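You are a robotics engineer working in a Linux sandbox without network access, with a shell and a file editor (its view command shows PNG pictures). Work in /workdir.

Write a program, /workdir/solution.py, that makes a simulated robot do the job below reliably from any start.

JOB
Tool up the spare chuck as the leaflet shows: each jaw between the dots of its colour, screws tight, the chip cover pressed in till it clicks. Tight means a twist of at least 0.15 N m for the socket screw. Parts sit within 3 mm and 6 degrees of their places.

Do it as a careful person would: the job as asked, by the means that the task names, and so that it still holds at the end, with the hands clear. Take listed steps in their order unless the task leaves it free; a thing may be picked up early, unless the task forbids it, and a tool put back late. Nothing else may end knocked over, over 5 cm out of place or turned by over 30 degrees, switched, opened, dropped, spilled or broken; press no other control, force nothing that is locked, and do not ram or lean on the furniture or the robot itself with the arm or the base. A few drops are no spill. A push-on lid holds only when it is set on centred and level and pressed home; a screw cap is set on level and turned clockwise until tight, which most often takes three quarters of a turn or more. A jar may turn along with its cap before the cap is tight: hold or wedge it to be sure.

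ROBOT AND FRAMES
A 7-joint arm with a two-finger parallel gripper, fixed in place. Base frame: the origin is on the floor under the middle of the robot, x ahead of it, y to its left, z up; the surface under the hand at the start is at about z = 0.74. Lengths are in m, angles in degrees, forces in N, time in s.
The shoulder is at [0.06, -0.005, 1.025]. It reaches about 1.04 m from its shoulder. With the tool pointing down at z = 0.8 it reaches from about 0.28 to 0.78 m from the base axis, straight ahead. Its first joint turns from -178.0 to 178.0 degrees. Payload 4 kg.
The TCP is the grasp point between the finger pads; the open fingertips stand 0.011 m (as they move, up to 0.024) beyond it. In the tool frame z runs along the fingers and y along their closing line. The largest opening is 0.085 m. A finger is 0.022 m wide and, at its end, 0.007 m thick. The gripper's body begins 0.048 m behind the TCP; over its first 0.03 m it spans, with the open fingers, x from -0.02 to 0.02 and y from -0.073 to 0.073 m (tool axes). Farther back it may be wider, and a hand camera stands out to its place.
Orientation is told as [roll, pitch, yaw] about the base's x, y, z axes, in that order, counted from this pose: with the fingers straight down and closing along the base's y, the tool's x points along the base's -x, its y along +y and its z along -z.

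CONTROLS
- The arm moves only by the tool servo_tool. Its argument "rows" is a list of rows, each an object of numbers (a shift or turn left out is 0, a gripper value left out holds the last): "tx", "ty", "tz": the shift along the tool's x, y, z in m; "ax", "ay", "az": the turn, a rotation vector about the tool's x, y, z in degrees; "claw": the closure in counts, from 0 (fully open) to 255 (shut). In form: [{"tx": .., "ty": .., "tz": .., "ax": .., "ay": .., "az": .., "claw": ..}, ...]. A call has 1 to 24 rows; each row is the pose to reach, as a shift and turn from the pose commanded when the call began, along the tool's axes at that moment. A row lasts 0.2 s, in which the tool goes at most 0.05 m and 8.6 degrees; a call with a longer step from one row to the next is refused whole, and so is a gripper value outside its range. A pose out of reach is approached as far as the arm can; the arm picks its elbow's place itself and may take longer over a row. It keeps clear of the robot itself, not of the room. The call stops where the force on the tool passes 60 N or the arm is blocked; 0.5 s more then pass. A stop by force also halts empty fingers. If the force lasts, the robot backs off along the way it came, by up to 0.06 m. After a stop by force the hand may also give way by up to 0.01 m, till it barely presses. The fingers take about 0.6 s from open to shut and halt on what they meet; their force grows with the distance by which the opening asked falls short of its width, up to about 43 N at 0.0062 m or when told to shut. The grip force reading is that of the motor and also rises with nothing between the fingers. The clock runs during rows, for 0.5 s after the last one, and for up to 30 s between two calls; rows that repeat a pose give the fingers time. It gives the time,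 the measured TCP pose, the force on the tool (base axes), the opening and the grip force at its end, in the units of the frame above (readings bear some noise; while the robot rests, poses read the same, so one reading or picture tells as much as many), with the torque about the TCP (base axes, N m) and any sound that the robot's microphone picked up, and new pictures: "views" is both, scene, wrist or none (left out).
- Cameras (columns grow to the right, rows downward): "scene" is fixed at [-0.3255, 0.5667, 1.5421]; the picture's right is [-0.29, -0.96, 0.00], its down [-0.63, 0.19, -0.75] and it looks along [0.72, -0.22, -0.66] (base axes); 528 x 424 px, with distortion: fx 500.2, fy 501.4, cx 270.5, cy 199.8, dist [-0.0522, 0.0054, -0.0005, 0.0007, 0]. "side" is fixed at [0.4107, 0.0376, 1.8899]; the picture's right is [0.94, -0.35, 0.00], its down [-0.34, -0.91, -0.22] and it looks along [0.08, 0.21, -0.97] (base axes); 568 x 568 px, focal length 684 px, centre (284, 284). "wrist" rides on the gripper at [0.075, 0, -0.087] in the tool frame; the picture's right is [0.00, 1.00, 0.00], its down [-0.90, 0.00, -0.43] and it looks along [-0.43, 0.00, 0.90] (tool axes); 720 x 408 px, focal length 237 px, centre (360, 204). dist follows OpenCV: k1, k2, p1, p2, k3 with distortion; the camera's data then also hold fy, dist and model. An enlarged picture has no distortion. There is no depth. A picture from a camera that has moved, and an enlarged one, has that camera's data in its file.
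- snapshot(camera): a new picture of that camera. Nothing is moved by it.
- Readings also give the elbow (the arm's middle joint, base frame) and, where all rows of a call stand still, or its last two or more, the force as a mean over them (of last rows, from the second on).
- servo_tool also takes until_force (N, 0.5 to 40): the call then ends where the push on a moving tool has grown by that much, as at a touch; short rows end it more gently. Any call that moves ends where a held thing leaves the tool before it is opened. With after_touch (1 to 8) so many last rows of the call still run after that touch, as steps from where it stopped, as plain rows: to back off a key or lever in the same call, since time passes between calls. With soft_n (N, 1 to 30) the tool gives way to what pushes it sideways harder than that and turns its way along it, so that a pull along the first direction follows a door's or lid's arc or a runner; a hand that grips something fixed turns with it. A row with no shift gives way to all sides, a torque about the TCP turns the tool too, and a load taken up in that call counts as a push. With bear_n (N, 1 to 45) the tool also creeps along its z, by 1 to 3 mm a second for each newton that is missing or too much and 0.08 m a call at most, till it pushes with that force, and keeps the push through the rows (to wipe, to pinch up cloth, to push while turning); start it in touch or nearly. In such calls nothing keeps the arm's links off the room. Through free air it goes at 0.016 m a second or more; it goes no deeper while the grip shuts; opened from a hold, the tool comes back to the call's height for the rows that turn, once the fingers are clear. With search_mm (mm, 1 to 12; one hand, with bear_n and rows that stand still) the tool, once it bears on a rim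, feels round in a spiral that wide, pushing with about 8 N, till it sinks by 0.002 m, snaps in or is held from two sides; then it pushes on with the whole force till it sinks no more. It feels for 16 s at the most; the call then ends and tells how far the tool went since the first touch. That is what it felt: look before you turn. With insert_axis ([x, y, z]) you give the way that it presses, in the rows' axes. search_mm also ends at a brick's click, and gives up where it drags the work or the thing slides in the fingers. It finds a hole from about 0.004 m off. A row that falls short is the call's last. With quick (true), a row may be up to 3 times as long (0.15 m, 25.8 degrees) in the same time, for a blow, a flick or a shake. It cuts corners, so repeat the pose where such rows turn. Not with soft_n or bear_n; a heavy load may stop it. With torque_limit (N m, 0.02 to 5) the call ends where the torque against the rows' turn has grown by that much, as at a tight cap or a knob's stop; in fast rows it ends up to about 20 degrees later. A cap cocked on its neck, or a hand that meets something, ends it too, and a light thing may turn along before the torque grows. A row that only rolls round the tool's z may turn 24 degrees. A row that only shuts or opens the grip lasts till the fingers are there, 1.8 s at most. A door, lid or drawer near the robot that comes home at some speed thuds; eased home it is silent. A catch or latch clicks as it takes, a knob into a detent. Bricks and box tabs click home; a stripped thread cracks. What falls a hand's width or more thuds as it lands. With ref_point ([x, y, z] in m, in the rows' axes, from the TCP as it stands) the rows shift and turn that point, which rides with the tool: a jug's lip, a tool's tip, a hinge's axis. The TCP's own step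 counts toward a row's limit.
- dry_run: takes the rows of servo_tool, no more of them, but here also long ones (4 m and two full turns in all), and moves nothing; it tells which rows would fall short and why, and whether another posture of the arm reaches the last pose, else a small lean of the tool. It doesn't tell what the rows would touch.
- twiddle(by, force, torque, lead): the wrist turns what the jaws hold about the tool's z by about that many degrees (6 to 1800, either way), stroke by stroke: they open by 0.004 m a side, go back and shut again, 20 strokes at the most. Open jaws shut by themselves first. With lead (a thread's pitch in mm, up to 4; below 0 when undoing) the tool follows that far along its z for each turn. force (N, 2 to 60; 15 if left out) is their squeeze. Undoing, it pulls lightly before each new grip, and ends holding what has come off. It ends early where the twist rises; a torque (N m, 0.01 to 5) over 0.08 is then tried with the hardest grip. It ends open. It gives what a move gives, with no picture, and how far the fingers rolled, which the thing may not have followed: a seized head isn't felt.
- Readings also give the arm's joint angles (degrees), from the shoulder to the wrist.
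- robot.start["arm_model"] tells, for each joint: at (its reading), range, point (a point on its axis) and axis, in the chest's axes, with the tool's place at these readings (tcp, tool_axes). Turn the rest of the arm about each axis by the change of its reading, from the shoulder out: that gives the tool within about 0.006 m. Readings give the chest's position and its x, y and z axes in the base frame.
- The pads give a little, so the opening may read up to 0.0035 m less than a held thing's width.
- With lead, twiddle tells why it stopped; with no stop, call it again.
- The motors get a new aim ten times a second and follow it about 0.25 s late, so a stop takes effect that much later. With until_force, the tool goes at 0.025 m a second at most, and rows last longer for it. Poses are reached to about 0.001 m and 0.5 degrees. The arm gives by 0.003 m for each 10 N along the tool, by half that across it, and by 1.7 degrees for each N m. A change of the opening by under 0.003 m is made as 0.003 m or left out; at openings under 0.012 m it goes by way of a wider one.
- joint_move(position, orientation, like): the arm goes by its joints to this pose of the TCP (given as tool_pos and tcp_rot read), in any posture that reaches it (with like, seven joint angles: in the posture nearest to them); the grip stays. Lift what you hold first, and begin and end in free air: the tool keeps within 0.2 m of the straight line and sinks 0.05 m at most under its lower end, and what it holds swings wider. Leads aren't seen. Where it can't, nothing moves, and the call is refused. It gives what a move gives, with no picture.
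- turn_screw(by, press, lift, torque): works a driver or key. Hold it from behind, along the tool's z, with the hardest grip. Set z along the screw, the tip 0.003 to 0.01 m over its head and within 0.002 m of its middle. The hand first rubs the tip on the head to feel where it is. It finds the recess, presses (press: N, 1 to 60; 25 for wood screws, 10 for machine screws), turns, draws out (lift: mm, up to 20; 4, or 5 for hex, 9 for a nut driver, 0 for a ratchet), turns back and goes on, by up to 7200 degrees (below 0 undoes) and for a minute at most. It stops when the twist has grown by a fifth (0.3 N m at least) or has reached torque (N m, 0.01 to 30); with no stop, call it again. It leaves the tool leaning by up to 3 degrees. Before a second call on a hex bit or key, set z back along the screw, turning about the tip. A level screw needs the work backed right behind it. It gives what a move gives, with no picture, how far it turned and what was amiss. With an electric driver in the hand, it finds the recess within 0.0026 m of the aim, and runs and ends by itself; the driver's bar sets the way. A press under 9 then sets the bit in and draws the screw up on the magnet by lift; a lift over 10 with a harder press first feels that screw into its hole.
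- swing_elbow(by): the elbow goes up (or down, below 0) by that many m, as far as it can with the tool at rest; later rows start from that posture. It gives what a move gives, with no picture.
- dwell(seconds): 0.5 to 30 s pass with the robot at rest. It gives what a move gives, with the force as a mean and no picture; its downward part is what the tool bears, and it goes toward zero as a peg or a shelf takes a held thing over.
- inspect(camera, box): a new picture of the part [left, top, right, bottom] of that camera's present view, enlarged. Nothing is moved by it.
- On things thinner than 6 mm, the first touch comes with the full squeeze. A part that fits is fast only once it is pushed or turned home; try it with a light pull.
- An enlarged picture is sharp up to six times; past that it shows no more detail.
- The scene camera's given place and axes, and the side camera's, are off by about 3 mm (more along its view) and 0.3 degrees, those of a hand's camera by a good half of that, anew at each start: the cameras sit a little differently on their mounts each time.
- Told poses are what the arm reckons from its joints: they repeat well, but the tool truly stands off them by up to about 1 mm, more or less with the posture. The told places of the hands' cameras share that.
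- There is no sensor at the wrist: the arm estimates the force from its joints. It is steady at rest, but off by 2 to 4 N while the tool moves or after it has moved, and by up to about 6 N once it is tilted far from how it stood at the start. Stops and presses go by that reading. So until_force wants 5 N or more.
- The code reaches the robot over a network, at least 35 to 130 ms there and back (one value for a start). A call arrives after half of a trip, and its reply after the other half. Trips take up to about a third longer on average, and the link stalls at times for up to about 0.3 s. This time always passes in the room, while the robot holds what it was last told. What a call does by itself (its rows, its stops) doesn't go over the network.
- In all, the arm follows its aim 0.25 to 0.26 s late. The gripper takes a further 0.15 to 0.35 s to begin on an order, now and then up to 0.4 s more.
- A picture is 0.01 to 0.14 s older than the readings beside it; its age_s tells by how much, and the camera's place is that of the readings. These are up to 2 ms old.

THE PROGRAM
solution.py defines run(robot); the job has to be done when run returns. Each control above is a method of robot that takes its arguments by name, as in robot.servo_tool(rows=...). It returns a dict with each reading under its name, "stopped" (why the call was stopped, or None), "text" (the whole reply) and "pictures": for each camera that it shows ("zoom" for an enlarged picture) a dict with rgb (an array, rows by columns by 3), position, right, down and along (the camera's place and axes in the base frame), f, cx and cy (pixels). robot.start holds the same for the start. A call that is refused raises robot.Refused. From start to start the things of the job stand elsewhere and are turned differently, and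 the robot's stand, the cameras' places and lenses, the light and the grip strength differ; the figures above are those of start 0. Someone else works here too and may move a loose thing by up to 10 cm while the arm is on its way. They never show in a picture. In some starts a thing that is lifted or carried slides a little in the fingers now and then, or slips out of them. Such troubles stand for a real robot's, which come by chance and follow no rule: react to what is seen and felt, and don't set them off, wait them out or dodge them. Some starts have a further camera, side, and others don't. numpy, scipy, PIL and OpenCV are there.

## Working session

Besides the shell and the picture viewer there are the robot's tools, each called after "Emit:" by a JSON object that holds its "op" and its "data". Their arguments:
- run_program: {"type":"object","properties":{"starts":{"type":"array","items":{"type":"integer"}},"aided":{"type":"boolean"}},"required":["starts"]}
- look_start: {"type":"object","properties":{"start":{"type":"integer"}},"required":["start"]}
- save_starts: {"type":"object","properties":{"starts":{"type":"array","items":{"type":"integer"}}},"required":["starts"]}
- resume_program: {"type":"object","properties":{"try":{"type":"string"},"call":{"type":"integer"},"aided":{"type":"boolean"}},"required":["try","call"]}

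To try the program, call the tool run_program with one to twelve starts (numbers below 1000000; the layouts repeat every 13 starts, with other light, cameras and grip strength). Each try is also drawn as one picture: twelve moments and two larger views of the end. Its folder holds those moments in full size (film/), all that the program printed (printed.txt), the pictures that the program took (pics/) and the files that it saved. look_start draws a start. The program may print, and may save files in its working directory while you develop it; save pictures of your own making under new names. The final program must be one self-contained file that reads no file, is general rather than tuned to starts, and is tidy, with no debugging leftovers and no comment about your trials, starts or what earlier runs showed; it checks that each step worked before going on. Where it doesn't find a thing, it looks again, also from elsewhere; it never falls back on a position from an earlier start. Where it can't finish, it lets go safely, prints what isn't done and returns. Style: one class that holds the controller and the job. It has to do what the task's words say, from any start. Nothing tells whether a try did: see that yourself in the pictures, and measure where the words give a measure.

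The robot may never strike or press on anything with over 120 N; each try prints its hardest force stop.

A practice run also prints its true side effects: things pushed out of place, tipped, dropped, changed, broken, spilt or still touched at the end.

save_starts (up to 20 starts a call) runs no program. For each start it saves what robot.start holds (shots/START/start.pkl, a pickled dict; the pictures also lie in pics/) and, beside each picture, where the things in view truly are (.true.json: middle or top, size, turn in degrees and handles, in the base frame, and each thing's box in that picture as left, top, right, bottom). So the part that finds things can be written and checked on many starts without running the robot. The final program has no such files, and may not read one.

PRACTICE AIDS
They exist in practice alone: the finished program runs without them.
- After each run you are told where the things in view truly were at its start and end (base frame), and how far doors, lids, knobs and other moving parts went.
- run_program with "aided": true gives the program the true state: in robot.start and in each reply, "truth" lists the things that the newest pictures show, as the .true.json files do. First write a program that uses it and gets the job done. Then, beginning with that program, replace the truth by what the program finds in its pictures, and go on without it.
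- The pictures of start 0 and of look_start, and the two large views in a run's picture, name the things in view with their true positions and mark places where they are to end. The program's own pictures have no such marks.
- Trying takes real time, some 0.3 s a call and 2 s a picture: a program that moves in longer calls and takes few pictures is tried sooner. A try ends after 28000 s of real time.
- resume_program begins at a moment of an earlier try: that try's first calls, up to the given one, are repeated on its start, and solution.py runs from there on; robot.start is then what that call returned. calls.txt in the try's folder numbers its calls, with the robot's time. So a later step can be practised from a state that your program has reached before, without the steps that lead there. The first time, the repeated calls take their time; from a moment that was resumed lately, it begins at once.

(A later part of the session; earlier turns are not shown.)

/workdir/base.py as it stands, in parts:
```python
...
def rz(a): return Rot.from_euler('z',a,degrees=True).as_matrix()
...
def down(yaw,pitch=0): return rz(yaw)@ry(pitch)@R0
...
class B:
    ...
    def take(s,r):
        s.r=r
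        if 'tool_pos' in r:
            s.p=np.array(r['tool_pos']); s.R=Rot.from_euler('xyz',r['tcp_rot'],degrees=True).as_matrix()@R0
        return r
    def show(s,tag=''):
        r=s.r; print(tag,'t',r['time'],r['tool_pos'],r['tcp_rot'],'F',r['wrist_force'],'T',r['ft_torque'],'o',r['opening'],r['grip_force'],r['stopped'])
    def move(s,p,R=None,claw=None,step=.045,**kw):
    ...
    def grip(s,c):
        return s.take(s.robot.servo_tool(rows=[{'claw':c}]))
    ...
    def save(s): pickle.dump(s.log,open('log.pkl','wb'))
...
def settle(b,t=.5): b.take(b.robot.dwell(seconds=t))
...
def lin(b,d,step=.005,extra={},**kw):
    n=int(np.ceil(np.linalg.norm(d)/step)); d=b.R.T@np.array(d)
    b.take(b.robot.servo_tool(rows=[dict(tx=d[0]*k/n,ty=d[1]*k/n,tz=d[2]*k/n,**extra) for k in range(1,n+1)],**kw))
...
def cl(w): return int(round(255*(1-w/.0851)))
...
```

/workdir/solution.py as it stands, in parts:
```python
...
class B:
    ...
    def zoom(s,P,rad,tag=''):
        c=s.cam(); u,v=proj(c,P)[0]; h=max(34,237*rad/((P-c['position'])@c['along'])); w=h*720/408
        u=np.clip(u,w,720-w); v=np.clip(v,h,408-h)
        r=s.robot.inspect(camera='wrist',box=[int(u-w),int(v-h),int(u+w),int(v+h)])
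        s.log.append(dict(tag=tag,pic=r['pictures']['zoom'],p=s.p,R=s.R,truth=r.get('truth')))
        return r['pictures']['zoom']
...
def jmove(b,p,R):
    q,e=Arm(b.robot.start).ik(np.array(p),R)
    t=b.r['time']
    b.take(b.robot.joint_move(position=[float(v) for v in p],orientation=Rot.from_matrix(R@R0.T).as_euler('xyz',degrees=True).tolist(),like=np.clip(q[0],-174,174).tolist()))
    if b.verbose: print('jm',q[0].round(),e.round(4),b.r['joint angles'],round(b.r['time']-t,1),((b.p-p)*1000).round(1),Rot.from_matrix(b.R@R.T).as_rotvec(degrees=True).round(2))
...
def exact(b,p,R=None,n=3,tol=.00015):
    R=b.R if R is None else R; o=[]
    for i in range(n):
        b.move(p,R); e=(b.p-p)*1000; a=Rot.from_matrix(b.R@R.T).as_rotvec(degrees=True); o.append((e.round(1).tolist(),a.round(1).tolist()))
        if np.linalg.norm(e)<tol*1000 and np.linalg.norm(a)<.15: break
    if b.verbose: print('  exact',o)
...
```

View /workdir/start0/pics/000_scene.png

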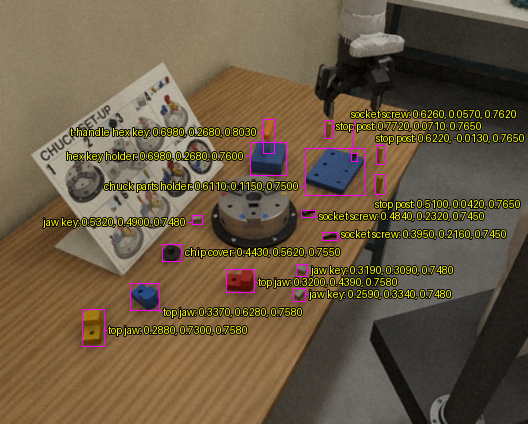

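View /workdir/start0/pics/000_side.png

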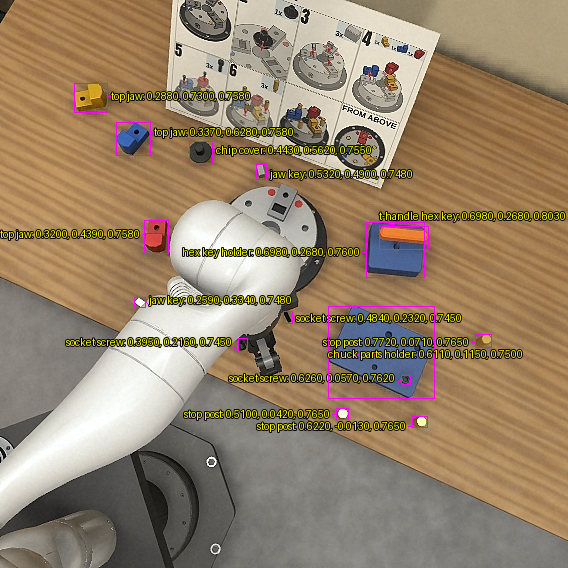

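```bash
cd /workdir; cat meas.py; cat fit0.py; cat truth.py; cat mont.py; cat solution.py | tail -40; ls runs; python3 -c "import cv2,scipy,numpy;print(cv2.__version__,scipy.__version__,numpy.__version__)"
```

```text
from base import *
from scipy.optimize import least_squares
def ortho(c,z,ctr,half,res,yaw=0):
    n=int(2*half/res); g=(np.arange(n)-(n-1)/2)*res
    X,Y=np.meshgrid(g,-g); P=np.stack([X,Y,0*X],-1).reshape(-1,3)@rz(yaw).T+[ctr[0],ctr[1],z]
    uv=proj(c,P).reshape(n,n,2).astype(np.float32)-0.5
    return cv2.remap(c['rgb'],uv[...,0],uv[...,1],cv2.INTER_CUBIC)
def ray(c,uv):
    d=c['along']+(uv[0]-c['cx'])/c['f']*c['right']+(uv[1]-c['cy'])/c['f']*c['down']; return d/np.linalg.norm(d)
def onz(c,uv,z):
    d=ray(c,uv); return c['position']+d*(z-c['position'][2])/d[2]
def tri(obs):
    A=np.zeros((3,3));b=np.zeros(3)
    for c,uv in obs:
        d=ray(c,uv);M=np.eye(3)-np.outer(d,d);A+=M;b+=M@c['position']
    P=np.linalg.solve(A,b); return P,[np.round(proj(c,P)[0]-uv,1) for c,uv in obs]
from meas import *
from scipy.ndimage import map_coordinates
from mont import mont
A0=np.radians(25.5)
RC0=np.array([[0,1,0],[-np.cos(A0),0,-np.sin(A0)],[-np.sin(A0),0,np.cos(A0)]]).T
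def camof(l,he,mode='tool'):
    c=dict(l['pic'])
    if mode=='tool':
        R=l['R']@Rot.from_rotvec(he[3:]).as_matrix()@RC0; c['position']=l['p']+l['R']@(CAM+he[:3])
    else:
        Rc=np.stack([c['right'],c['down'],c['along']],1); Rt=Rc@RC0.T
        R=Rt@Rot.from_rotvec(he[3:]).as_matrix()@RC0; c['position']=c['position']+Rt@he[:3]
    c['right'],c['down'],c['along']=R.T; return c
def circ(c,r,z,n=24):
    a=np.arange(n)*2*np.pi/n
    return np.c_[c[0]+r*np.cos(a),c[1]+r*np.sin(a),z+0*a],np.c_[-np.sin(a),np.cos(a),0*a]
def line(a,b,n=8):
    a=np.array(a,float);b=np.array(b,float);t=(np.arange(n)+.5)[:,None]/n*.8+.1
    return a+t*(b-a),np.tile((b-a)/np.linalg.norm(b-a),(n,1))
def rect(x0,x1,y,z,n=6):
    C=[(x0,-y,z),(x1,-y,z),(x1,y,z),(x0,y,z)]
    return cat([line(C[i],C[(i+1)%4],n) for i in range(4)])
def cat(L): return np.concatenate([l[0] for l in L]),np.concatenate([l[1] for l in L])
def search(c,P,T,rng,sig=1.0):
    if 'g' not in c: c['g']=cv2.GaussianBlur(np.sqrt(c['rgb'].astype(np.float32)),(0,0),sig)
    uv=proj(c,P); t=proj(c,P+1e-4*T)-uv; t/=np.linalg.norm(t,axis=1)[:,None]; n=np.c_[t[:,1],-t[:,0]]
    s=np.arange(-rng-1,rng+1.01,.5); S=(uv[:,None]+s[None,:,None]*n[:,None]-.5).astype(np.float32)
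    V=sum(cv2.remap(c['g'],S[...,0]+np.float32(k)*t[:,:1].astype(np.float32),S[...,1]+np.float32(k)*t[:,1:].astype(np.float32),cv2.INTER_LINEAR) for k in (-1.5,0,1.5))/3
    G=np.linalg.norm(V[:,2:]-V[:,:-2],axis=2); s=s[1:-1]
    k=np.argmax((G*np.exp(-.5*(s/rng)**2))[:,1:-1],1)+1; i=np.arange(len(k)); a,b,d=G[i,k-1],G[i,k],G[i,k+1]
    off=s[k]+.25*np.clip((a-d)/np.minimum(a-2*b+d,-1e-6),-1,1)
    ok=(b>.12)&(uv[:,0]>rng+3)&(uv[:,0]<717-rng)&(uv[:,1]>rng+3)&(uv[:,1]<405-rng)&(b>=a)&(b>=d)
    return uv+off[:,None]*n,n,ok
def draw(c,P,s=1):
    im=cv2.resize(c['rgb'][...,::-1],None,fx=s,fy=s,interpolation=cv2.INTER_CUBIC).copy()
    for u,v in proj(c,P): 
        if abs(u)<5000 and abs(v)<5000: cv2.circle(im,(int((u*s-.5)*16),int((v*s-.5)*16)),14,(0,255,0),-1,cv2.LINE_AA,4)
    return im
def bundle(views,model,x,free,rngs,mode='tool',scale=.5):
    x=dict(x)
    he=lambda x:np.array([x['h%d'%i] for i in range(6)])*1e-3
    for rng in rngs:
        M=[]
        for k,l in enumerate(views):
            c=camof(l,he(x),mode); P,T=model(x,c,k); M.append(search(c,P,T,rng))
        def f(v):
            y=dict(x); y.update(zip(free,v)); o=[]
            for k,(l,(q,n,ok)) in enumerate(zip(views,M)):
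                c=camof(l,he(y),mode); o.append((((proj(c,model(y,c,k)[0])-q)*n).sum(1))[ok])
            return np.concatenate(o)
        r=least_squares(f,[x[k] for k in free],loss='cauchy',f_scale=max(scale,rng/6),max_nfev=8); x.update(zip(free,r.x))
    print('med',np.median(abs(r.fun)).round(3),len(r.fun),{k:round(float(x[k]),2) for k in free})
    return x,[draw(camof(l,he(x),mode),model(x,camof(l,he(x),mode),k)[0]) for k,l in enumerate(views)]
import json,glob,sys
def truth(i):
    T={}
    for f in sorted(glob.glob(f'shots/{i}/pics/*.true.json')):
        for t in json.load(open(f))['things']:
            T[(t['name'],tuple(t['centre']))]=t
    return [T[k] for k in sorted(T)]
if __name__=="__main__":
  for i in sys.argv[1:]:
    print('==',i)
    import math
    for t in truth(i):
        print('  ',t['name'][:12],t['centre'],'r=%.2f'%math.hypot(*t['centre'][:2]),t['yaw'],t['tilt'],t['size'] if 'holder' in t['name'] or i=='0' else '', {k:v for k,v in t.items() if k not in('name','centre','yaw','tilt','size','box','foot_top_z')} or '')
import sys, cv2, numpy as np
def mont(files, out, cols=3, scale=1.0, label=True):
    ims=[cv2.imread(f) if isinstance(f,str) else f for f in files]
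    h=max(i.shape[0] for i in ims); w=max(i.shape[1] for i in ims)
    rows=(len(ims)+cols-1)//cols
    M=np.zeros((rows*h,cols*w,3),np.uint8)
    for k,i in enumerate(ims):
        M[k//cols*h:k//cols*h+i.shape[0],k%cols*w:k%cols*w+i.shape[1]]=i
        if label: cv2.putText(M,(files[k][-28:] if isinstance(files[k],str) else str(k)),(k%cols*w+3,k//cols*h+14),0,0.45,(0,255,255),1)
    if scale!=1: M=cv2.resize(M,None,fx=scale,fy=scale,interpolation=cv2.INTER_AREA if scale<1 else cv2.INTER_CUBIC)
    cv2.imwrite(out,M)
if __name__=="__main__":
    mont(sys.argv[4:],sys.argv[1],int(sys.argv[2]),float(sys.argv[3]))
def cl(w): return int(round(255*(1-w/.0851)))
def extra(b): print('   |',[l for l in b.r['text'].split('\n') if not l.startswith(('time','tool_pos','tcp_rot','wrist_f','ft_t','opening','grip_f','joint a','elbow','chest'))])
B.extra=extra
def travel(b,p,R,quick=False,hold=0):
    q,e=Arm(b.robot.start).ik(np.array(p),R); q=q[0]; q0=np.array(b.r['joint angles'])
    M=b.R.T@R; tw=np.degrees(np.arctan2(M[1,0]-M[0,1],M[0,0]+M[1,1])); want=-(q[6]-q0[6]+q[0]-q0[0]); tw+=360*np.round((want-tw)/360)
    sw=Rot.from_matrix(M@rz(-tw)).as_rotvec(degrees=True); k=2.5 if quick else 1
    n=int(np.ceil(max(1,np.linalg.norm(p-b.p)/.047/k,np.hypot(tw,np.linalg.norm(sw))/8/k)))
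    W=[(b.p+(p-b.p)*t,b.R@Rot.from_rotvec(sw*t,degrees=True).as_matrix()@rz(tw*t)) for t in np.arange(1,n+1)/n]+[(p,R)]*hold
    m=7 if quick else 20
    for i in range(0,len(W),m):
        rows=[dict(zip(('tx','ty','tz','ax','ay','az'),map(float,np.r_[b.R.T@(a-b.p),Rot.from_matrix(b.R.T@B_).as_rotvec(degrees=True)]))) for a,B_ in W[i:i+m]]
        b.take(b.robot.servo_tool(rows=rows,quick=quick))
    print('tr',(np.array(b.r['joint angles'])-q).round(),((b.p-p)*1000).round(1),b.r['time'],b.r['stopped'])
B.travel=travel
def run(robot):
    import sys; sys.stdout=open('out.txt','w',buffering=1)
    b=B(robot); b.verbose=False
    C=np.array([.50193,.3611,.81]); A=C+rz(45)@[.066,0,0]
    z=b.p[2]-.0005; aim=[b.p+[0,0,-.0046],b.R]
    def pose(a,z): R=down(-135-a); return np.array([A[0],A[1],z])+R@[.007,0,0],R
    def send(P,claw=None,**kw):
        rows=[dict(zip(('tx','ty','tz','ax','ay','az'),map(float,np.r_[aim[1].T@(p-aim[0]),Rot.from_matrix(aim[1].T@R).as_rotvec(degrees=True)]))) for p,R in P]
        for k,c in (claw or {}).items(): rows[k]['claw']=c
        b.take(robot.servo_tool(rows=rows,**kw)); aim[:]=(b.p,b.R) if b.r['stopped'] else P[-1]
    def arc(a0,a1,z0,z1,step):
        n=int(np.ceil(abs(a1-a0)/step)); return [pose(a0+(a1-a0)*k/n,z0+(z1-z0)*k/n) for k in range(1,n+1)]
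    def tr():
        r=robot.inspect(camera='wrist',box=[280,200,440,290]); print([(t['centre'],t['yaw'],t['tilt']) for t in r['truth'] if t['name'] in('socket screw','top jaw') and t['centre'][2]>.8])
    a=0
    for k in range(34):
        dz=.00125*(35-a)/360
        send(arc(a,35,z,z-dz,12 if k else 8),torque_limit=.7,quick=k>0); z=max(z-dz,.8632); r=b.r
        print(k,r['time'],r['tool_pos'][2],r['tcp_rot'][2],r['wrist_force'],r['ft_torque'][2],r['opening'],(r['stopped'] or '')[:40],[l for l in r['text'].split('\n') if 'heard' in l] or '')
        if k%8==0 or k>23 or b.r['stopped']: tr()
        if b.r['stopped']: break
        send([pose(35,z)]+arc(35,-35,z,z,24)+[pose(-35,z)]*2,{0:cl(.0175),-1:255},quick=True)
        if k%8==0: b.show('   back')
        a=-35
    b.grip(cl(.02)); b.lin([0,0,.04],.01); tr()
002_start0
003_start0
005_start0
006_start0
007_start101
007_start102
007_start103
007_start104
007_start105
007_start106
007_start107
007_start108
007_start109
007_start110
007_start111
007_start112
008_start0
009_start0
4.12.0 1.16.1 2.3.5
```

```bash
cd /workdir; python3 -c "
import pickle,numpy as np,cv2
from PIL import Image
L=pickle.load(open('runs/007_start101/log.pkl','rb'))
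print([(e.get('tag'),e['pic']['rgb'].shape if 'pic' in e else None) for e in L])
print({k:v for k,v in L[0]['pic'].items() if k!='rgb'})
print(L[-1]['things'] if 'things' in L[-1] else L[-1])
ims=[e['pic']['rgb'] for e in L if e.get('tag')=='survey']
im=np.vstack([np.hstack(ims[0:2]),np.hstack(ims[2:4]),np.hstack(ims[4:6])])
Image.fromarray(im).save('pics/tmp.png')
" | cut -c1-3000
```

```text
[('survey', (408, 720, 3)), ('survey', (408, 720, 3)), ('survey', (408, 720, 3)), ('survey', (408, 720, 3)), ('survey', (408, 720, 3)), ('survey', (408, 720, 3)), ('survey', (408, 720, 3)), ('close', (408, 720, 3)), ('close', (408, 720, 3)), ('close', (408, 720, 3)), ('close', (408, 720, 3)), ('close', (408, 720, 3)), ('close', (408, 720, 3)), ('close', (408, 720, 3)), ('close', (408, 720, 3)), ('close', (408, 720, 3)), ('close', (408, 720, 3)), ('close', (408, 720, 3)), ('close', (408, 720, 3)), ('close', (408, 720, 3)), ('things', None)]
{'position': array([ 0.6084, -0.226 ,  1.1388]), 'right': array([ 0.0721, -0.9974,  0.0047]), 'down': array([-0.9027, -0.0633,  0.4258]), 'along': array([-0.4243, -0.0349, -0.9049]), 'f': 402.4, 'cx': 360.0, 'cy': 346.4, 'age_s': 0.076}
[{'name': 'jaw key', 'centre': [0.558, 0.025, 0.748], 'size': [0.012, 0.02, 0.016], 'yaw': 45.0, 'tilt': 0, 'foot_top_z': [0.74, 0.756]}, {'name': 'top jaw', 'centre': [0.516, 0.245, 0.758], 'size': [0.054, 0.03, 0.036], 'yaw': 48.0, 'tilt': 0, 'foot_top_z': [0.74, 0.776]}, {'name': 'stop post', 'centre': [0.716, -0.104, 0.765], 'size': [0.016, 0.016, 0.051], 'yaw': 92.0, 'tilt': 0, 'foot_top_z': [0.74, 0.791]}, {'name': 'jaw key', 'centre': [0.319, 0.289, 0.748], 'size': [0.012, 0.02, 0.016], 'yaw': 149.0, 'tilt': 0, 'foot_top_z': [0.74, 0.756]}, {'name': 'top jaw', 'centre': [0.405, 0.314, 0.758], 'size': [0.054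, 0.03, 0.036], 'yaw': -147.0, 'tilt': 0, 'foot_top_z': [0.74, 0.776]}, {'name': 'stop post', 'centre': [0.664, 0.104, 0.765], 'size': [0.016, 0.016, 0.051], 'yaw': -94.0, 'tilt': 0, 'foot_top_z': [0.74, 0.791]}, {'name': 'jaw key', 'centre': [0.526, 0.352, 0.748], 'size': [0.012, 0.02, 0.016], 'yaw': -163.0, 'tilt': 0, 'foot_top_z': [0.74, 0.756]}, {'name': 'top jaw', 'centre': [0.423, 0.571, 0.758], 'size': [0.054, 0.03, 0.036], 'yaw': -35.0, 'tilt': 0, 'foot_top_z': [0.74, 0.776]}, {'name': 'stop post', 'centre': [0.601, 0.009, 0.765], 'size': [0.016, 0.016, 0.051], 'yaw': -133.0, 'tilt': 0, 'foot_top_z': [0.74, 0.791]}, {'name': 'socket screw', 'centre': [0.526, 0.122, 0.745], 'size': [0.013, 0.013, 0.033], 'yaw': -178.0, 'tilt': 82, 'foot_top_z': [0.735, 0.755]}, {'name': 'socket screw', 'centre': [0.743, -0.035, 0.762], 'size': [0.013, 0.013, 0.033], 'yaw': -45.0, 'tilt': 0, 'foot_top_z': [0.746, 0.779]}, {'name': 'socket screw', 'centre': [0.779, -0.072, 0.762], 'size': [0.013, 0.013, 0.033], 'yaw': -45.0, 'tilt': 0, 'foot_top_z': [0.746, 0.779]}, {'name': 'chip cover', 'centre': [0.511, 0.408, 0.755], 'size': [0.042, 0.042, 0.03], 'yaw': -52.0, 'tilt': 0, 'foot_top_z': [0.74, 0.77]}, {'name': 'chuck parts holder', 'centre': [0.764, -0.014, 0.75], 'size': [0.15, 0.104, 0.02], 'yaw': -45.0, 'tilt': 0, 'foot_top_z': [0.74, 0.76]}, {'name': 't-handle hex key', 'centre': [0.835, 0.181, 0.803], 'size': [0.076, 0.018, 0.114], 'yaw': -16.0, 'tilt': 0, 'foot_top_z': [0.746, 0.86]}, {'name': 'hex key holder', 'centre': [0.835, 0.181, 0.76], 'size': [0.09, 0.08, 0.04], 'yaw': -16.0, 'tilt': 0, 'foot_top_z': [0.74, 0.78]}, {'name': 'leaflet', 'centre': [0.809, 0.495, 0.873], 'size': [0.42, 0.193, 0.265], 'yaw': -43.0, 'tilt': 0, 'foot_top_z': [0.74, 1.005]}]
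```

View /workdir/pics/tmp.png

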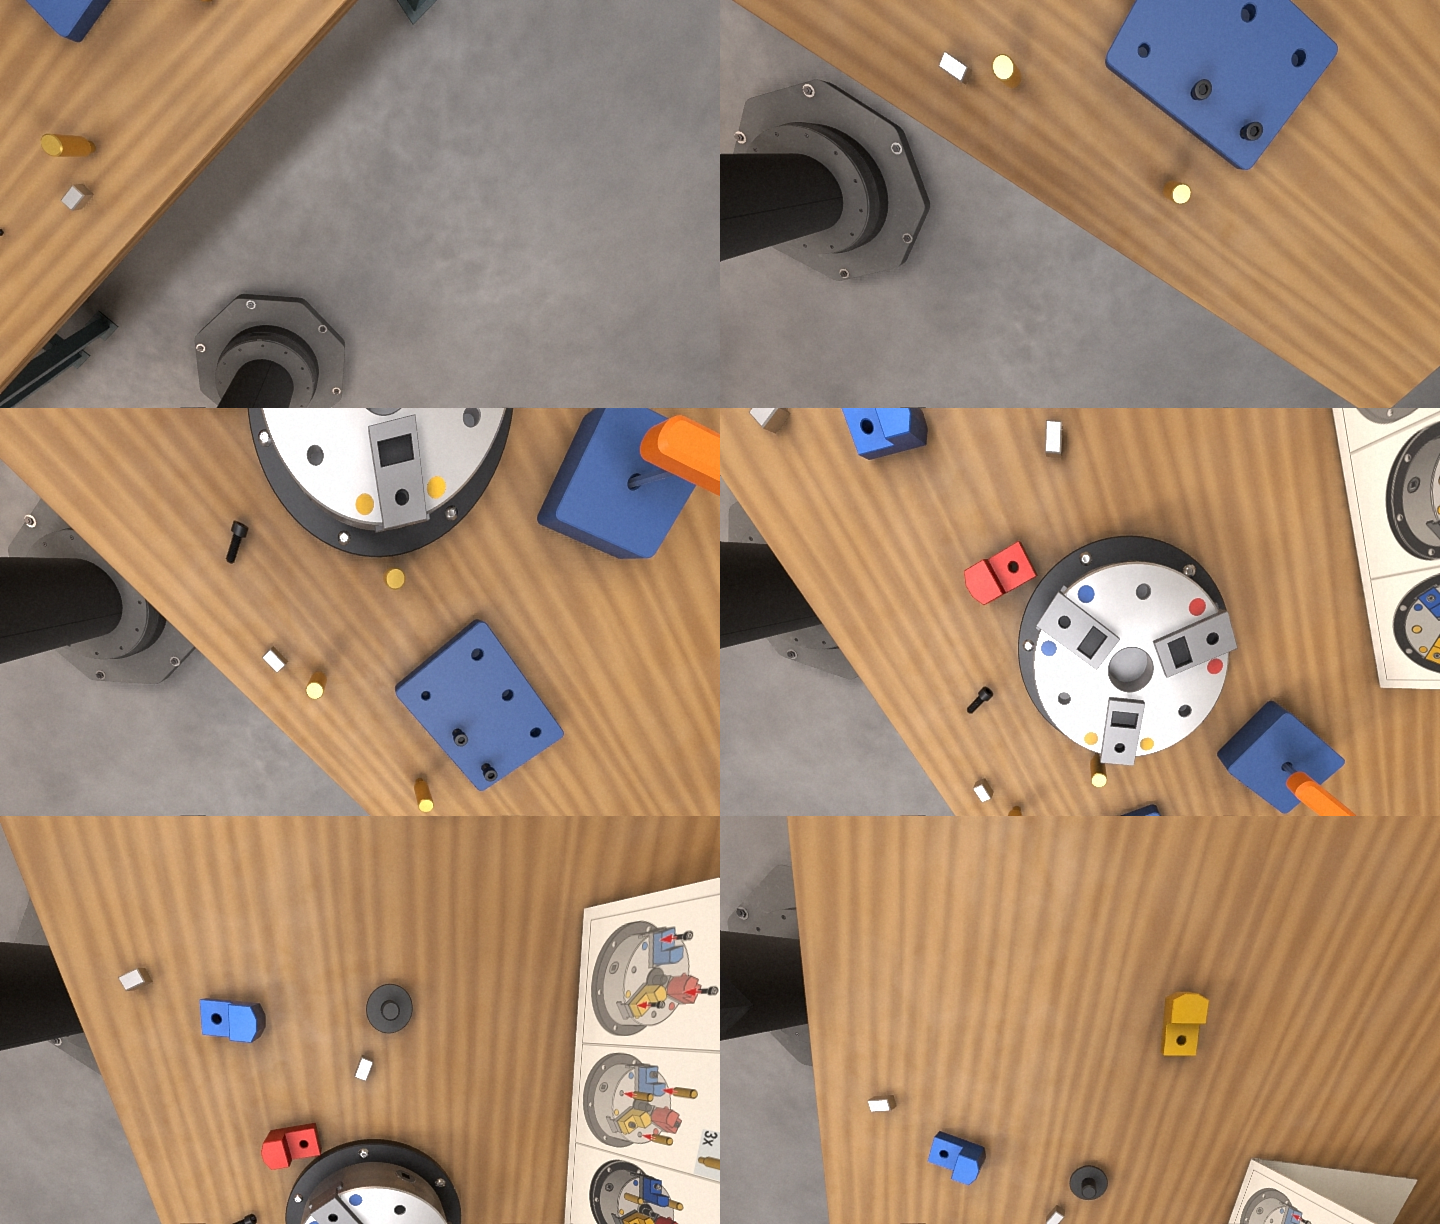

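```bash
cd /workdir; cat runs/009_start0/out.txt | cut -c1-200 | tail -50; tail -30 runs/009_start0/calls.txt | cut -c1-160; wc -l runs/009_start0/calls.txt; head -5 runs/009_start0/calls.txt | cut -c1-200
```

```text
1 110.0 0.8686 -170.2 [3.5, 0.4, -1.1] 0.07 0.0129  
2 115.4 0.8676 -170.3 [0.5, -0.9, 1.2] 0.0 0.0129  
3 120.3 0.869 -170.2 [2.8, 1.9, 0.3] 0.11 0.0133  
4 125.0 0.8683 -170.2 [-0.1, 0.1, 0.7] 0.22 0.0129  
5 130.0 0.8698 -170.2 [1.8, -0.2, 3.3] 0.22 0.0115  
6 134.9 0.8685 -170.4 [3.3, 0.3, 1.6] 0.14 0.0129  
7 140.0 0.8682 -170.3 [1.1, 0.8, 1.1] 0.19 0.0129  
8 145.7 0.8681 -170.2 [1.4, -0.6, 0.6] 0.09 0.0133  
[([0.54, 0.398, 0.838], 45.0, 0), ([0.549, 0.407, 0.834], 71.0, 0)]
   back t 148.9 [0.55, 0.4153, 0.8672] [0.2, 0.0, -100.1] F [0.5, 0.3, 1.0] T [0.15, -0.18, 0.13] o 0.0129 42.9 None
9 150.7 0.8669 -170.2 [3.5, -1.3, -0.8] 0.1 0.0129  
10 155.8 0.869 -170.6 [2.5, -1.0, 3.4] 0.04 0.0112  
11 160.7 0.8685 -170.6 [2.7, -0.1, 1.7] 0.14 0.0112  
12 165.5 0.8683 -170.4 [3.8, 0.3, 2.4] -0.04 0.0112  
13 170.4 0.8665 -170.3 [1.6, -3.0, 0.9] 0.2 0.0129  
14 175.7 0.8664 -170.4 [2.6, -1.2, -0.4] 0.24 0.0129  
15 181.1 0.866 -170.5 [2.7, -1.2, 0.0] 0.22 0.0133  
16 186.1 0.8661 -170.6 [1.7, -2.6, 0.3] -0.08 0.0129  
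[([0.54, 0.398, 0.838], 45.0, 0), ([0.549, 0.407, 0.832], -125.0, 0)]
   back t 189.4 [0.5499, 0.4162, 0.8671] [0.2, 0.0, -100.2] F [0.5, 1.8, 2.4] T [-0.13, -0.03, 0.08] o 0.0112 43.1 None
17 191.2 0.8673 -170.6 [4.3, -0.9, 2.3] 0.11 0.0112  
18 197.8 0.8653 -170.3 [3.8, 0.5, 0.8] 0.01 0.0129  
19 202.8 0.8652 -170.5 [3.2, -0.6, -0.1] -0.04 0.0129  
20 207.5 0.8654 -170.5 [3.0, -1.8, 0.7] 0.08 0.0133  
21 212.5 0.8647 -170.5 [3.1, -0.2, -0.5] -0.04 0.0129  
22 217.4 0.8659 -170.5 [4.4, -1.6, 3.9] 0.19 0.0112  
23 222.8 0.8658 -170.5 [2.7, -1.1, 3.3] 0.09 0.0112  
24 227.6 0.8654 -170.5 [4.6, -1.9, 4.7] -0.01 0.0112  
[([0.54, 0.398, 0.838], 45.0, 0), ([0.549, 0.407, 0.83], 40.0, 0)]
   back t 232.0 [0.55, 0.4152, 0.8638] [0.0, -0.1, -100.1] F [0.1, 0.4, 0.4] T [0.01, -0.07, 0.32] o 0.0129 42.3 None
25 233.8 0.8652 -170.2 [1.2, -2.9, 0.6] 0.08 0.0112  
[([0.54, 0.398, 0.838], 45.0, 0), ([0.549, 0.407, 0.83], -20.0, 0)]
26 239.4 0.8653 -170.4 [2.4, 0.5, 4.0] 0.01 0.0112  
[([0.54, 0.398, 0.838], 45.0, 0), ([0.549, 0.407, 0.83], -80.0, 0)]
27 244.2 0.8649 -170.1 [-0.6, 0.2, 0.2] -0.09 0.0112  
[([0.54, 0.398, 0.838], 45.0, 0), ([0.549, 0.407, 0.829], -140.0, 0)]
28 249.6 0.8658 -171.0 [13.7, 2.9, 1.0] 0.11 0.0  
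[([0.54, 0.398, 0.838], 45.0, 0), ([0.549, 0.407, 0.829], -170.0, 0)]
29 255.0 0.8658 -171.1 [15.9, 8.7, -0.5] 0.07 0.0  
[([0.54, 0.398, 0.838], 45.0, 0), ([0.549, 0.407, 0.829], -171.0, 0)]
30 260.4 0.8658 -171.1 [16.5, 6.3, 0.4] 0.18 0.0  
[([0.54, 0.398, 0.838], 45.0, 0), ([0.549, 0.407, 0.829], -171.0, 0)]
31 266.0 0.8655 -171.3 [16.5, 5.1, 1.5] 0.18 0.0  
[([0.54, 0.398, 0.838], 45.0, 0), ([0.549, 0.407, 0.829], -171.0, 0)]
32 271.5 0.866 -170.9 [14.8, 6.7, -0.2] -0.11 0.0  
[([0.54, 0.398, 0.838], 45.0, 0), ([0.549, 0.407, 0.829], -171.0, 0)]
   back t 275.2 [0.5499, 0.4154, 0.8647] [-0.1, -0.1, -99.9] F [-1.4, 0.0, 0.7] T [0.06, 0.13, 0.18] o 0.0129 42.7 None
33 276.9 0.8654 -171.1 [14.9, 6.8, 0.3] 0.21 0.0  
[([0.54, 0.398, 0.838], 45.0, 0), ([0.549, 0.407, 0.829], -171.0, 0)]
[([0.54, 0.398, 0.838], 45.0, 0), ([0.549, 0.407, 0.829], -171.0, 0)]
144 233.8 s servo_tool
145 233.9 s inspect
146 237.6 s servo_tool
147 239.4 s servo_tool
148 239.4 s inspect
149 242.4 s servo_tool
150 244.2 s servo_tool
151 244.2 s inspect
152 247.4 s servo_tool
153 249.6 s servo_tool
154 249.7 s inspect
155 253.3 s servo_tool
156 255.0 s servo_tool
157 255.1 s inspect
158 258.7 s servo_tool
159 260.4 s servo_tool
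160 260.5 s inspect
161 264.1 s servo_tool
162 266.0 s servo_tool
163 266.0 s inspect
164 269.8 s servo_tool
165 271.5 s servo_tool
166 271.6 s inspect
167 275.2 s servo_tool
168 276.9 s servo_tool
169 277.0 s inspect
170 280.8 s servo_tool
171 282.0 s servo_tool
172 283.3 s servo_tool
173 283.4 s inspect
173 runs/009_start0/calls.txt
1 4.3 s joint_move
2 5.9 s servo_tool
3 6.7 s servo_tool
4 8.2 s servo_tool
5 9.5 s servo_tool
```

```bash
cd /workdir; cp base.py solution.py; cat >> solution.py <<'E'
def run(robot):
    import sys; sys.stdout=open('out.txt','w',buffering=1)
    b=B(robot) if 'tool_pos' in robot.start else None
    if b is None:
        class X: pass
        st=dict(robot.start); st.update(robot.dwell(seconds=.5)); b=B.__new__(B); b.robot=robot; b.log=[]; b.take(st)
    b.verbose=False; print(list(robot.start))
    C=np.array([.50193,.3611,.81]); A=C+rz(45)@[.066,0,0]
    aim=[b.p,b.R]
    def pose(a,z,off=0): R=down(-135-a); return np.array([A[0],A[1],z])+R@[off,0,0],R
    def send(P,claw=None,**kw):
        rows=[dict(zip(('tx','ty','tz','ax','ay','az'),map(float,np.r_[aim[1].T@(p-aim[0]),Rot.from_matrix(aim[1].T@R).as_rotvec(degrees=True)]))) for p,R in P]
        for k,c in (claw or {}).items(): rows[k]['claw']=c
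        b.take(robot.servo_tool(rows=rows,**kw)); aim[:]=(b.p,b.R) if b.r['stopped'] else P[-1]
    def tr():
        r=robot.inspect(camera='wrist',box=[280,200,440,290]); print([(t['centre'],t['yaw'],t['tilt']) for t in r['truth'] if t['name'] in('socket screw','top jaw') and t['centre'][2]>.8])
        return r
    b.move(*pose(-12,.89)); aim[:]=b.p,b.R
    send([pose(-12,z) for z in (.885,.88,.875,.87,.866,.8635,.8635)]); b.show('down'); tr()
    for rep in range(2):
        send([pose(-12,.8635)],{0:255}); b.show('grip')
        for i in range(4): b.settle(.5); print('   ',b.r['ft_torque'],b.r['wrist_force'])
        for a in (-9,-6,-3,0,3,6,9,12,15):
            send([pose(a,.8635)]*3); b.show('a%d'%a); b.settle(.5); print('   ',b.r['ft_torque'],b.r['wrist_force'])
        tr()
        send([pose(15,.8635)],{0:cl(.0175)}); b.show('open')
        for i in range(3): b.settle(.5); print('   ',b.r['ft_torque'],b.r['wrist_force'])
        tr()
        send([pose(a,.8635) for a in (8,1,-6,-12,-12)]); b.show('back')
    b.lin([0,0,.06],.01); tr()
    K=np.array([.698,.268,.86])
    b.move([.55,.36,.98]); b.grip(cl(.04))
    r=robot.snapshot(camera='side'); t=[t for t in r['truth'] if 'hex key' in t['name']]; print(t)
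    import pickle; pickle.dump(b.log,open('log.pkl','wb'))
E
python3 truth.py 0 | grep hex
```

```text
   hex key hold [0.698, 0.268, 0.76] r=0.75 -26.0 0 [0.09, 0.08, 0.04] 
   t-handle hex [0.698, 0.268, 0.803] r=0.75 -26.0 0 [0.076, 0.018, 0.114] 
```

Emit:
{"op": "resume_program", "data": {"try": "009_start0", "call": 172, "aided": true}}

```text
start 0: the program ran to its end; ended at 355 s after 68 calls; force stops 0; side effects: none; picture: runs/010_start0/film.png
truly, at the start (base frame, m): jaw key middle [0.259, 0.334, 0.748], turned 35.0 degrees; top jaw middle [0.32, 0.439, 0.758], turned 67.0 degrees; stop post middle [0.772, 0.071, 0.765], turned -73.0 degrees; jaw key middle [0.532, 0.49, 0.748], turned 172.0 degrees; top jaw middle [0.337, 0.628, 0.758], turned 34.0 degrees; stop post middle [0.51, 0.042, 0.765], turned 150.0 degrees; jaw key middle [0.319, 0.309, 0.748], turned 139.0 degrees; top jaw middle [0.288, 0.73, 0.758], turned 172.0 degrees; stop post middle [0.622, -0.013, 0.765], turned -53.0 degrees; socket screw middle [0.395, 0.216, 0.745], turned 88.0 degrees; socket screw middle [0.484, 0.232, 0.745], turned -83.0 degrees; socket screw middle [0.626, 0.057, 0.762], turned -45.0 degrees; chip cover middle [0.443, 0.562, 0.755], turned -66.0 degrees; t-handle hex key middle [0.698, 0.268, 0.803], turned -26.0 degrees; chuck parts holder middle [0.611, 0.115, 0.75], turned -45.0 degrees; hex key holder middle [0.698, 0.268, 0.76], turned -26.0 degrees
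truly, at the end (base frame, m): top jaw middle [0.539, 0.398, 0.838], turned 45.0 degrees; stop post middle [0.772, 0.071, 0.765], turned -73.0 degrees; jaw key middle [0.532, 0.49, 0.748], turned 172.0 degrees; top jaw middle [0.337, 0.628, 0.758], turned 34.0 degrees; stop post middle [0.51, 0.042, 0.765], turned 150.0 degrees; jaw key middle [0.319, 0.309, 0.748], turned 139.0 degrees; top jaw middle [0.288, 0.73, 0.758], turned 172.0 degrees; stop post middle [0.622, -0.013, 0.765], turned -53.0 degrees; socket screw middle [0.395, 0.216, 0.745], turned 88.0 degrees; socket screw middle [0.484, 0.232, 0.745], turned -83.0 degrees; socket screw middle [0.549, 0.407, 0.829], turned -172.0 degrees; chip cover middle [0.502, 0.361, 0.817], turned -51.0 degrees; t-handle hex key middle [0.698, 0.268, 0.803], turned -26.0 degrees; hex key holder middle [0.698, 0.268, 0.76], turned -26.0 degrees; leaflet middle [0.631, 0.598, 0.873], turned -42.0 degrees; chuck parts holder middle [0.611, 0.115, 0.75], turned -45.0 degrees
```

```bash
cd /workdir; cat runs/010_start0/out.txt | cut -c1-200
```

```text
['stopped', 'text', 'time', 'tool_pos', 'tcp_rot', 'wrist_force', 'ft_torque', 'opening', 'grip_force', 'joint angles', 'elbow', "joints allow a turn about the tool's z of", 'chest position', 'chest a
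down t 286.6 [0.5488, 0.408, 0.8636] [0.1, -0.1, -123.1] F [1.9, 0.2, 0.7] T [-0.01, 0.13, 0.2] o 0.0196 0.0 None
[([0.54, 0.398, 0.838], 45.0, 0), ([0.549, 0.407, 0.829], -171.0, 0)]
grip t 287.8 [0.5488, 0.408, 0.8636] [0.1, -0.1, -123.1] F [1.9, 0.3, 0.9] T [-0.01, 0.21, 0.14] o 0.0129 43.0 None
    [0.0, 0.11, 0.18] [1.6, 0.0, 0.6]
    [0.01, 0.15, 0.16] [1.8, 0.4, 0.9]
    [0.03, 0.11, 0.18] [1.8, 0.1, 0.6]
    [-0.02, 0.19, 0.14] [1.8, 0.2, 1.2]
a-9 t 293.2 [0.5488, 0.4079, 0.8636] [0.0, -0.1, -125.8] F [2.2, -0.5, 0.9] T [0.14, 0.37, 0.26] o 0.0129 43.4 None
    [0.12, 0.4, 0.19] [2.2, -0.9, 1.0]
a-6 t 295.4 [0.5488, 0.4078, 0.8635] [0.0, -0.1, -129.0] F [2.3, 0.2, -0.3] T [0.1, 0.33, 0.15] o 0.0129 42.5 None
    [0.15, 0.4, 0.16] [2.3, 0.0, -0.2]
a-3 t 297.6 [0.5488, 0.4078, 0.8636] [-0.1, -0.1, -132.0] F [0.8, 0.5, 1.0] T [0.01, 0.25, 0.06] o 0.0123 42.7 None
    [0.03, 0.25, 0.03] [1.1, 0.4, 0.8]
a0 t 299.9 [0.5488, 0.4078, 0.8637] [0.2, 0.0, -135.2] F [0.6, 1.4, 0.8] T [-0.19, 0.06, 0.03] o 0.0119 43.3 None
    [-0.19, 0.02, 0.01] [0.6, 1.4, 0.6]
a3 t 302.1 [0.5488, 0.408, 0.8645] [0.1, 0.0, -138.2] F [0.6, -0.2, 3.3] T [0.07, 0.15, 0.07] o 0.0115 42.8 None
    [0.11, 0.17, 0.08] [1.0, -0.3, 3.6]
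a6 t 304.3 [0.5488, 0.408, 0.8648] [0.1, 0.0, -140.7] F [1.4, 0.6, 3.2] T [-0.03, 0.3, 0.22] o 0.0115 42.5 None
    [0.05, 0.21, 0.24] [1.3, 0.7, 2.9]
a9 t 306.5 [0.5488, 0.408, 0.8649] [0.1, 0.1, -143.6] F [1.0, 0.4, 1.8] T [0.04, 0.06, 0.35] o 0.0115 43.0 None
    [0.01, 0.08, 0.32] [0.9, 0.2, 2.0]
a12 t 308.8 [0.5488, 0.4079, 0.8649] [0.1, 0.1, -146.5] F [0.7, 0.0, 4.3] T [0.03, 0.09, 0.51] o 0.0119 42.6 None
    [0.06, 0.12, 0.43] [0.6, -0.6, 4.8]
a15 t 311.0 [0.5488, 0.4079, 0.865] [0.1, 0.2, -149.4] F [1.3, -0.8, 5.1] T [-0.01, 0.2, 0.25] o 0.0119 42.9 None
    [-0.07, 0.18, 0.22] [1.1, -0.2, 4.5]
[([0.54, 0.398, 0.838], 45.0, 0), ([0.549, 0.407, 0.829], -172.0, 0)]
open t 313.9 [0.5487, 0.4079, 0.8648] [0.1, 0.2, -149.4] F [1.3, 0.2, 0.6] T [0.02, 0.22, 0.07] o 0.0178 0.0 None
    [-0.01, 0.19, 0.07] [1.1, 0.3, 0.6]
    [0.03, 0.25, 0.07] [1.5, 0.1, 0.6]
    [0.01, 0.21, 0.06] [1.2, 0.2, 0.4]
[([0.54, 0.398, 0.838], 45.0, 0), ([0.549, 0.407, 0.829], -172.0, 0)]
back t 318.8 [0.5488, 0.4076, 0.863] [0.1, 0.2, -123.0] F [0.6, 0.4, 1.8] T [0.02, 0.1, 0.09] o 0.0178 0.0 None
grip t 320.1 [0.5488, 0.4076, 0.8632] [0.1, 0.2, -123.1] F [0.7, 0.3, 2.2] T [0.07, 0.14, 0.07] o 0.0129 43.2 None
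    [0.08, 0.14, 0.08] [0.7, 0.4, 2.3]
    [0.07, 0.13, 0.1] [0.6, 0.3, 2.2]
    [0.04, 0.13, 0.11] [0.6, 0.4, 2.3]
    [0.08, 0.15, 0.1] [0.8, 0.4, 2.6]
a-9 t 325.5 [0.5488, 0.4076, 0.8634] [0.1, 0.2, -125.8] F [1.7, 1.0, 0.7] T [-0.16, 0.15, 0.27] o 0.0129 42.1 None
    [-0.14, 0.1, 0.28] [1.8, 0.8, 0.7]
a-6 t 327.7 [0.5487, 0.4075, 0.8634] [0.2, 0.2, -128.9] F [0.0, -0.5, -0.3] T [0.03, -0.07, 0.15] o 0.0129 43.1 None
    [0.09, -0.03, 0.11] [0.1, -0.7, 0.0]
a-3 t 329.9 [0.5487, 0.4075, 0.8635] [0.1, 0.1, -132.3] F [1.5, 0.9, 0.4] T [0.06, 0.29, -0.09] o 0.0123 42.9 None
    [0.03, 0.35, -0.08] [1.9, 1.0, 0.4]
a0 t 332.2 [0.5488, 0.4079, 0.8636] [0.1, 0.1, -135.2] F [1.1, 1.2, -0.1] T [-0.07, 0.13, -0.01] o 0.0119 42.9 None
    [-0.03, 0.16, -0.01] [1.1, 1.0, -0.3]
a3 t 334.4 [0.5488, 0.4078, 0.8637] [0.0, 0.1, -138.1] F [1.0, 0.3, -1.8] T [0.14, 0.04, 0.1] o 0.0115 42.9 None
    [0.14, 0.0, 0.13] [1.0, 0.2, -1.5]
a6 t 336.6 [0.5487, 0.4076, 0.8647] [0.0, 0.1, -140.9] F [1.3, 0.8, 0.9] T [-0.16, 0.07, 0.04] o 0.0112 42.6 None
    [-0.14, 0.0, 0.04] [1.4, 0.9, 1.5]
a9 t 338.8 [0.5487, 0.4076, 0.865] [0.1, 0.2, -143.8] F [1.8, -0.3, 2.8] T [0.12, 0.32, 0.3] o 0.0115 43.2 None
    [0.16, 0.24, 0.25] [1.7, -0.2, 2.4]
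a12 t 341.1 [0.5486, 0.4076, 0.8651] [0.1, 0.2, -146.4] F [1.0, -0.2, 2.7] T [0.15, -0.05, 0.25] o 0.0119 42.3 None
    [0.18, -0.02, 0.24] [1.0, -0.6, 2.8]
a15 t 343.3 [0.5486, 0.4076, 0.8651] [0.1, 0.2, -149.7] F [1.2, -1.5, 5.2] T [0.11, -0.16, 0.39] o 0.0119 42.7 None
    [0.03, -0.18, 0.29] [0.9, -1.2, 4.7]
[([0.539, 0.398, 0.838], 45.0, 0), ([0.549, 0.407, 0.829], -172.0, 0)]
open t 345.9 [0.5488, 0.408, 0.8637] [0.1, 0.2, -149.8] F [1.1, -1.3, 0.1] T [0.04, 0.04, 0.19] o 0.0178 0.0 None
    [0.02, 0.05, 0.18] [1.1, -1.2, 0.0]
    [0.04, 0.05, 0.19] [1.1, -1.3, 0.1]
    [0.06, 0.04, 0.17] [1.2, -1.4, 0.0]
[([0.539, 0.398, 0.838], 45.0, 0), ([0.549, 0.407, 0.829], -172.0, 0)]
back t 350.7 [0.5489, 0.4085, 0.8631] [0.2, 0.2, -122.9] F [1.9, 0.7, 0.1] T [-0.04, 0.02, 0.08] o 0.0178 0.0 None
[([0.539, 0.398, 0.838], 45.0, 0), ([0.549, 0.407, 0.829], -172.0, 0)]
[{'name': 't-handle hex key', 'centre': [0.698, 0.268, 0.803], 'size': [0.076, 0.018, 0.114], 'yaw': -26.0, 'tilt': 0, 'foot_top_z': [0.746, 0.86]}, {'name': 'hex key holder', 'centre': [0.698, 0.268,
```

```bash
cd /workdir; python3 - <<'E'
s=open('solution.py').read()
i=s.index("    for rep in range(2):")
s=s[:i]+'''    def txt(): print('   |',[l for l in b.r['text'].split('\\n') if not l.startswith(('time','tool_pos','tcp_rot','wrist_f','ft_t','opening','grip_f','joint','elbow','chest'))][:6])
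    for tq in (.2,.3,.5):
        b.take(robot.twiddle(by=25,force=40,torque=tq,lead=1.25)); b.show('tw'); txt(); tr()
        b.move(*pose(-12,.8635),claw=cl(.0185)); aim[:]=b.p,b.R
    b.lin([0,0,.06],.01); tr()
    K=np.array([.698,.268,.86])
    b.move([.55,.36,.98]); b.grip(cl(.04))
    R=down(-26); jmove(b,K+[0,0,.09],R); b.zoom(K,.05); b.move(K+[0,0,.0],R); b.show('at key'); b.grip(255); b.show('grip')
    b.lin([0,0,.13],.02); b.show('up')
    r=robot.snapshot(camera='side'); t=[t for t in r['truth'] if 't-handle' in t['name']]; print(t)
    off=np.array(t[0]['centre'])-b.p; print(off)
    b.move([A[0],A[1],.846+.006+.114],down(-60)); b.exact(np.array([A[0],A[1],.846+.006+.114]),down(-60)); b.show('over'); tr()
    for tq in (.15,.3,.6,1.5):
        b.take(robot.turn_screw(by=200,press=10,lift=5,torque=tq)); b.show('ts%s'%tq); txt(); 
        b.move([A[0],A[1],.846+.006+.114],down(-60));
        r=robot.snapshot(camera='wrist'); print([(t['centre'],t['yaw'],t['tilt']) for t in r['truth'] if t['name'] in('socket screw','top jaw') and t['centre'][2]>.8])
    b.save()
'''
open('solution.py','w').write(s)
E
```

```text
(no output)
```

Emit:
{"op": "resume_program", "data": {"try": "009_start0", "call": 172, "aided": true}}

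```text
start 0: the program ran to its end; ended at 556 s after 39 calls; force stops 0; side effects: tee key is still touched; picture: runs/011_start0/film.png
truly, at the start (base frame, m): jaw key middle [0.259, 0.334, 0.748], turned 35.0 degrees; top jaw middle [0.32, 0.439, 0.758], turned 67.0 degrees; stop post middle [0.772, 0.071, 0.765], turned -73.0 degrees; jaw key middle [0.532, 0.49, 0.748], turned 172.0 degrees; top jaw middle [0.337, 0.628, 0.758], turned 34.0 degrees; stop post middle [0.51, 0.042, 0.765], turned 150.0 degrees; jaw key middle [0.319, 0.309, 0.748], turned 139.0 degrees; top jaw middle [0.288, 0.73, 0.758], turned 172.0 degrees; stop post middle [0.622, -0.013, 0.765], turned -53.0 degrees; socket screw middle [0.395, 0.216, 0.745], turned 88.0 degrees; socket screw middle [0.484, 0.232, 0.745], turned -83.0 degrees; socket screw middle [0.626, 0.057, 0.762], turned -45.0 degrees; chip cover middle [0.443, 0.562, 0.755], turned -66.0 degrees; t-handle hex key middle [0.698, 0.268, 0.803], turned -26.0 degrees; chuck parts holder middle [0.611, 0.115, 0.75], turned -45.0 degrees; hex key holder middle [0.698, 0.268, 0.76], turned -26.0 degrees
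truly, at the end (base frame, m): top jaw middle [0.54, 0.398, 0.838], turned 45.0 degrees; stop post middle [0.772, 0.071, 0.765], turned -73.0 degrees; jaw key middle [0.532, 0.49, 0.748], turned 172.0 degrees; top jaw middle [0.337, 0.628, 0.758], turned 34.0 degrees; stop post middle [0.51, 0.042, 0.765], turned 150.0 degrees; jaw key middle [0.319, 0.309, 0.748], turned 139.0 degrees; top jaw middle [0.288, 0.73, 0.758], turned 172.0 degrees; stop post middle [0.622, -0.013, 0.765], turned -53.0 degrees; socket screw middle [0.395, 0.216, 0.745], turned 88.0 degrees; socket screw middle [0.484, 0.232, 0.745], turned -83.0 degrees; socket screw middle [0.549, 0.407, 0.829], turned -144.0 degrees; chip cover middle [0.502, 0.361, 0.817], turned -51.0 degrees; t-handle hex key middle [0.548, 0.409, 0.908], turned -60.0 degrees; leaflet middle [0.631, 0.598, 0.873], turned -42.0 degrees; hex key holder middle [0.698, 0.268, 0.76], turned -26.0 degrees; chuck parts holder middle [0.611, 0.115, 0.75], turned -45.0 degrees
```

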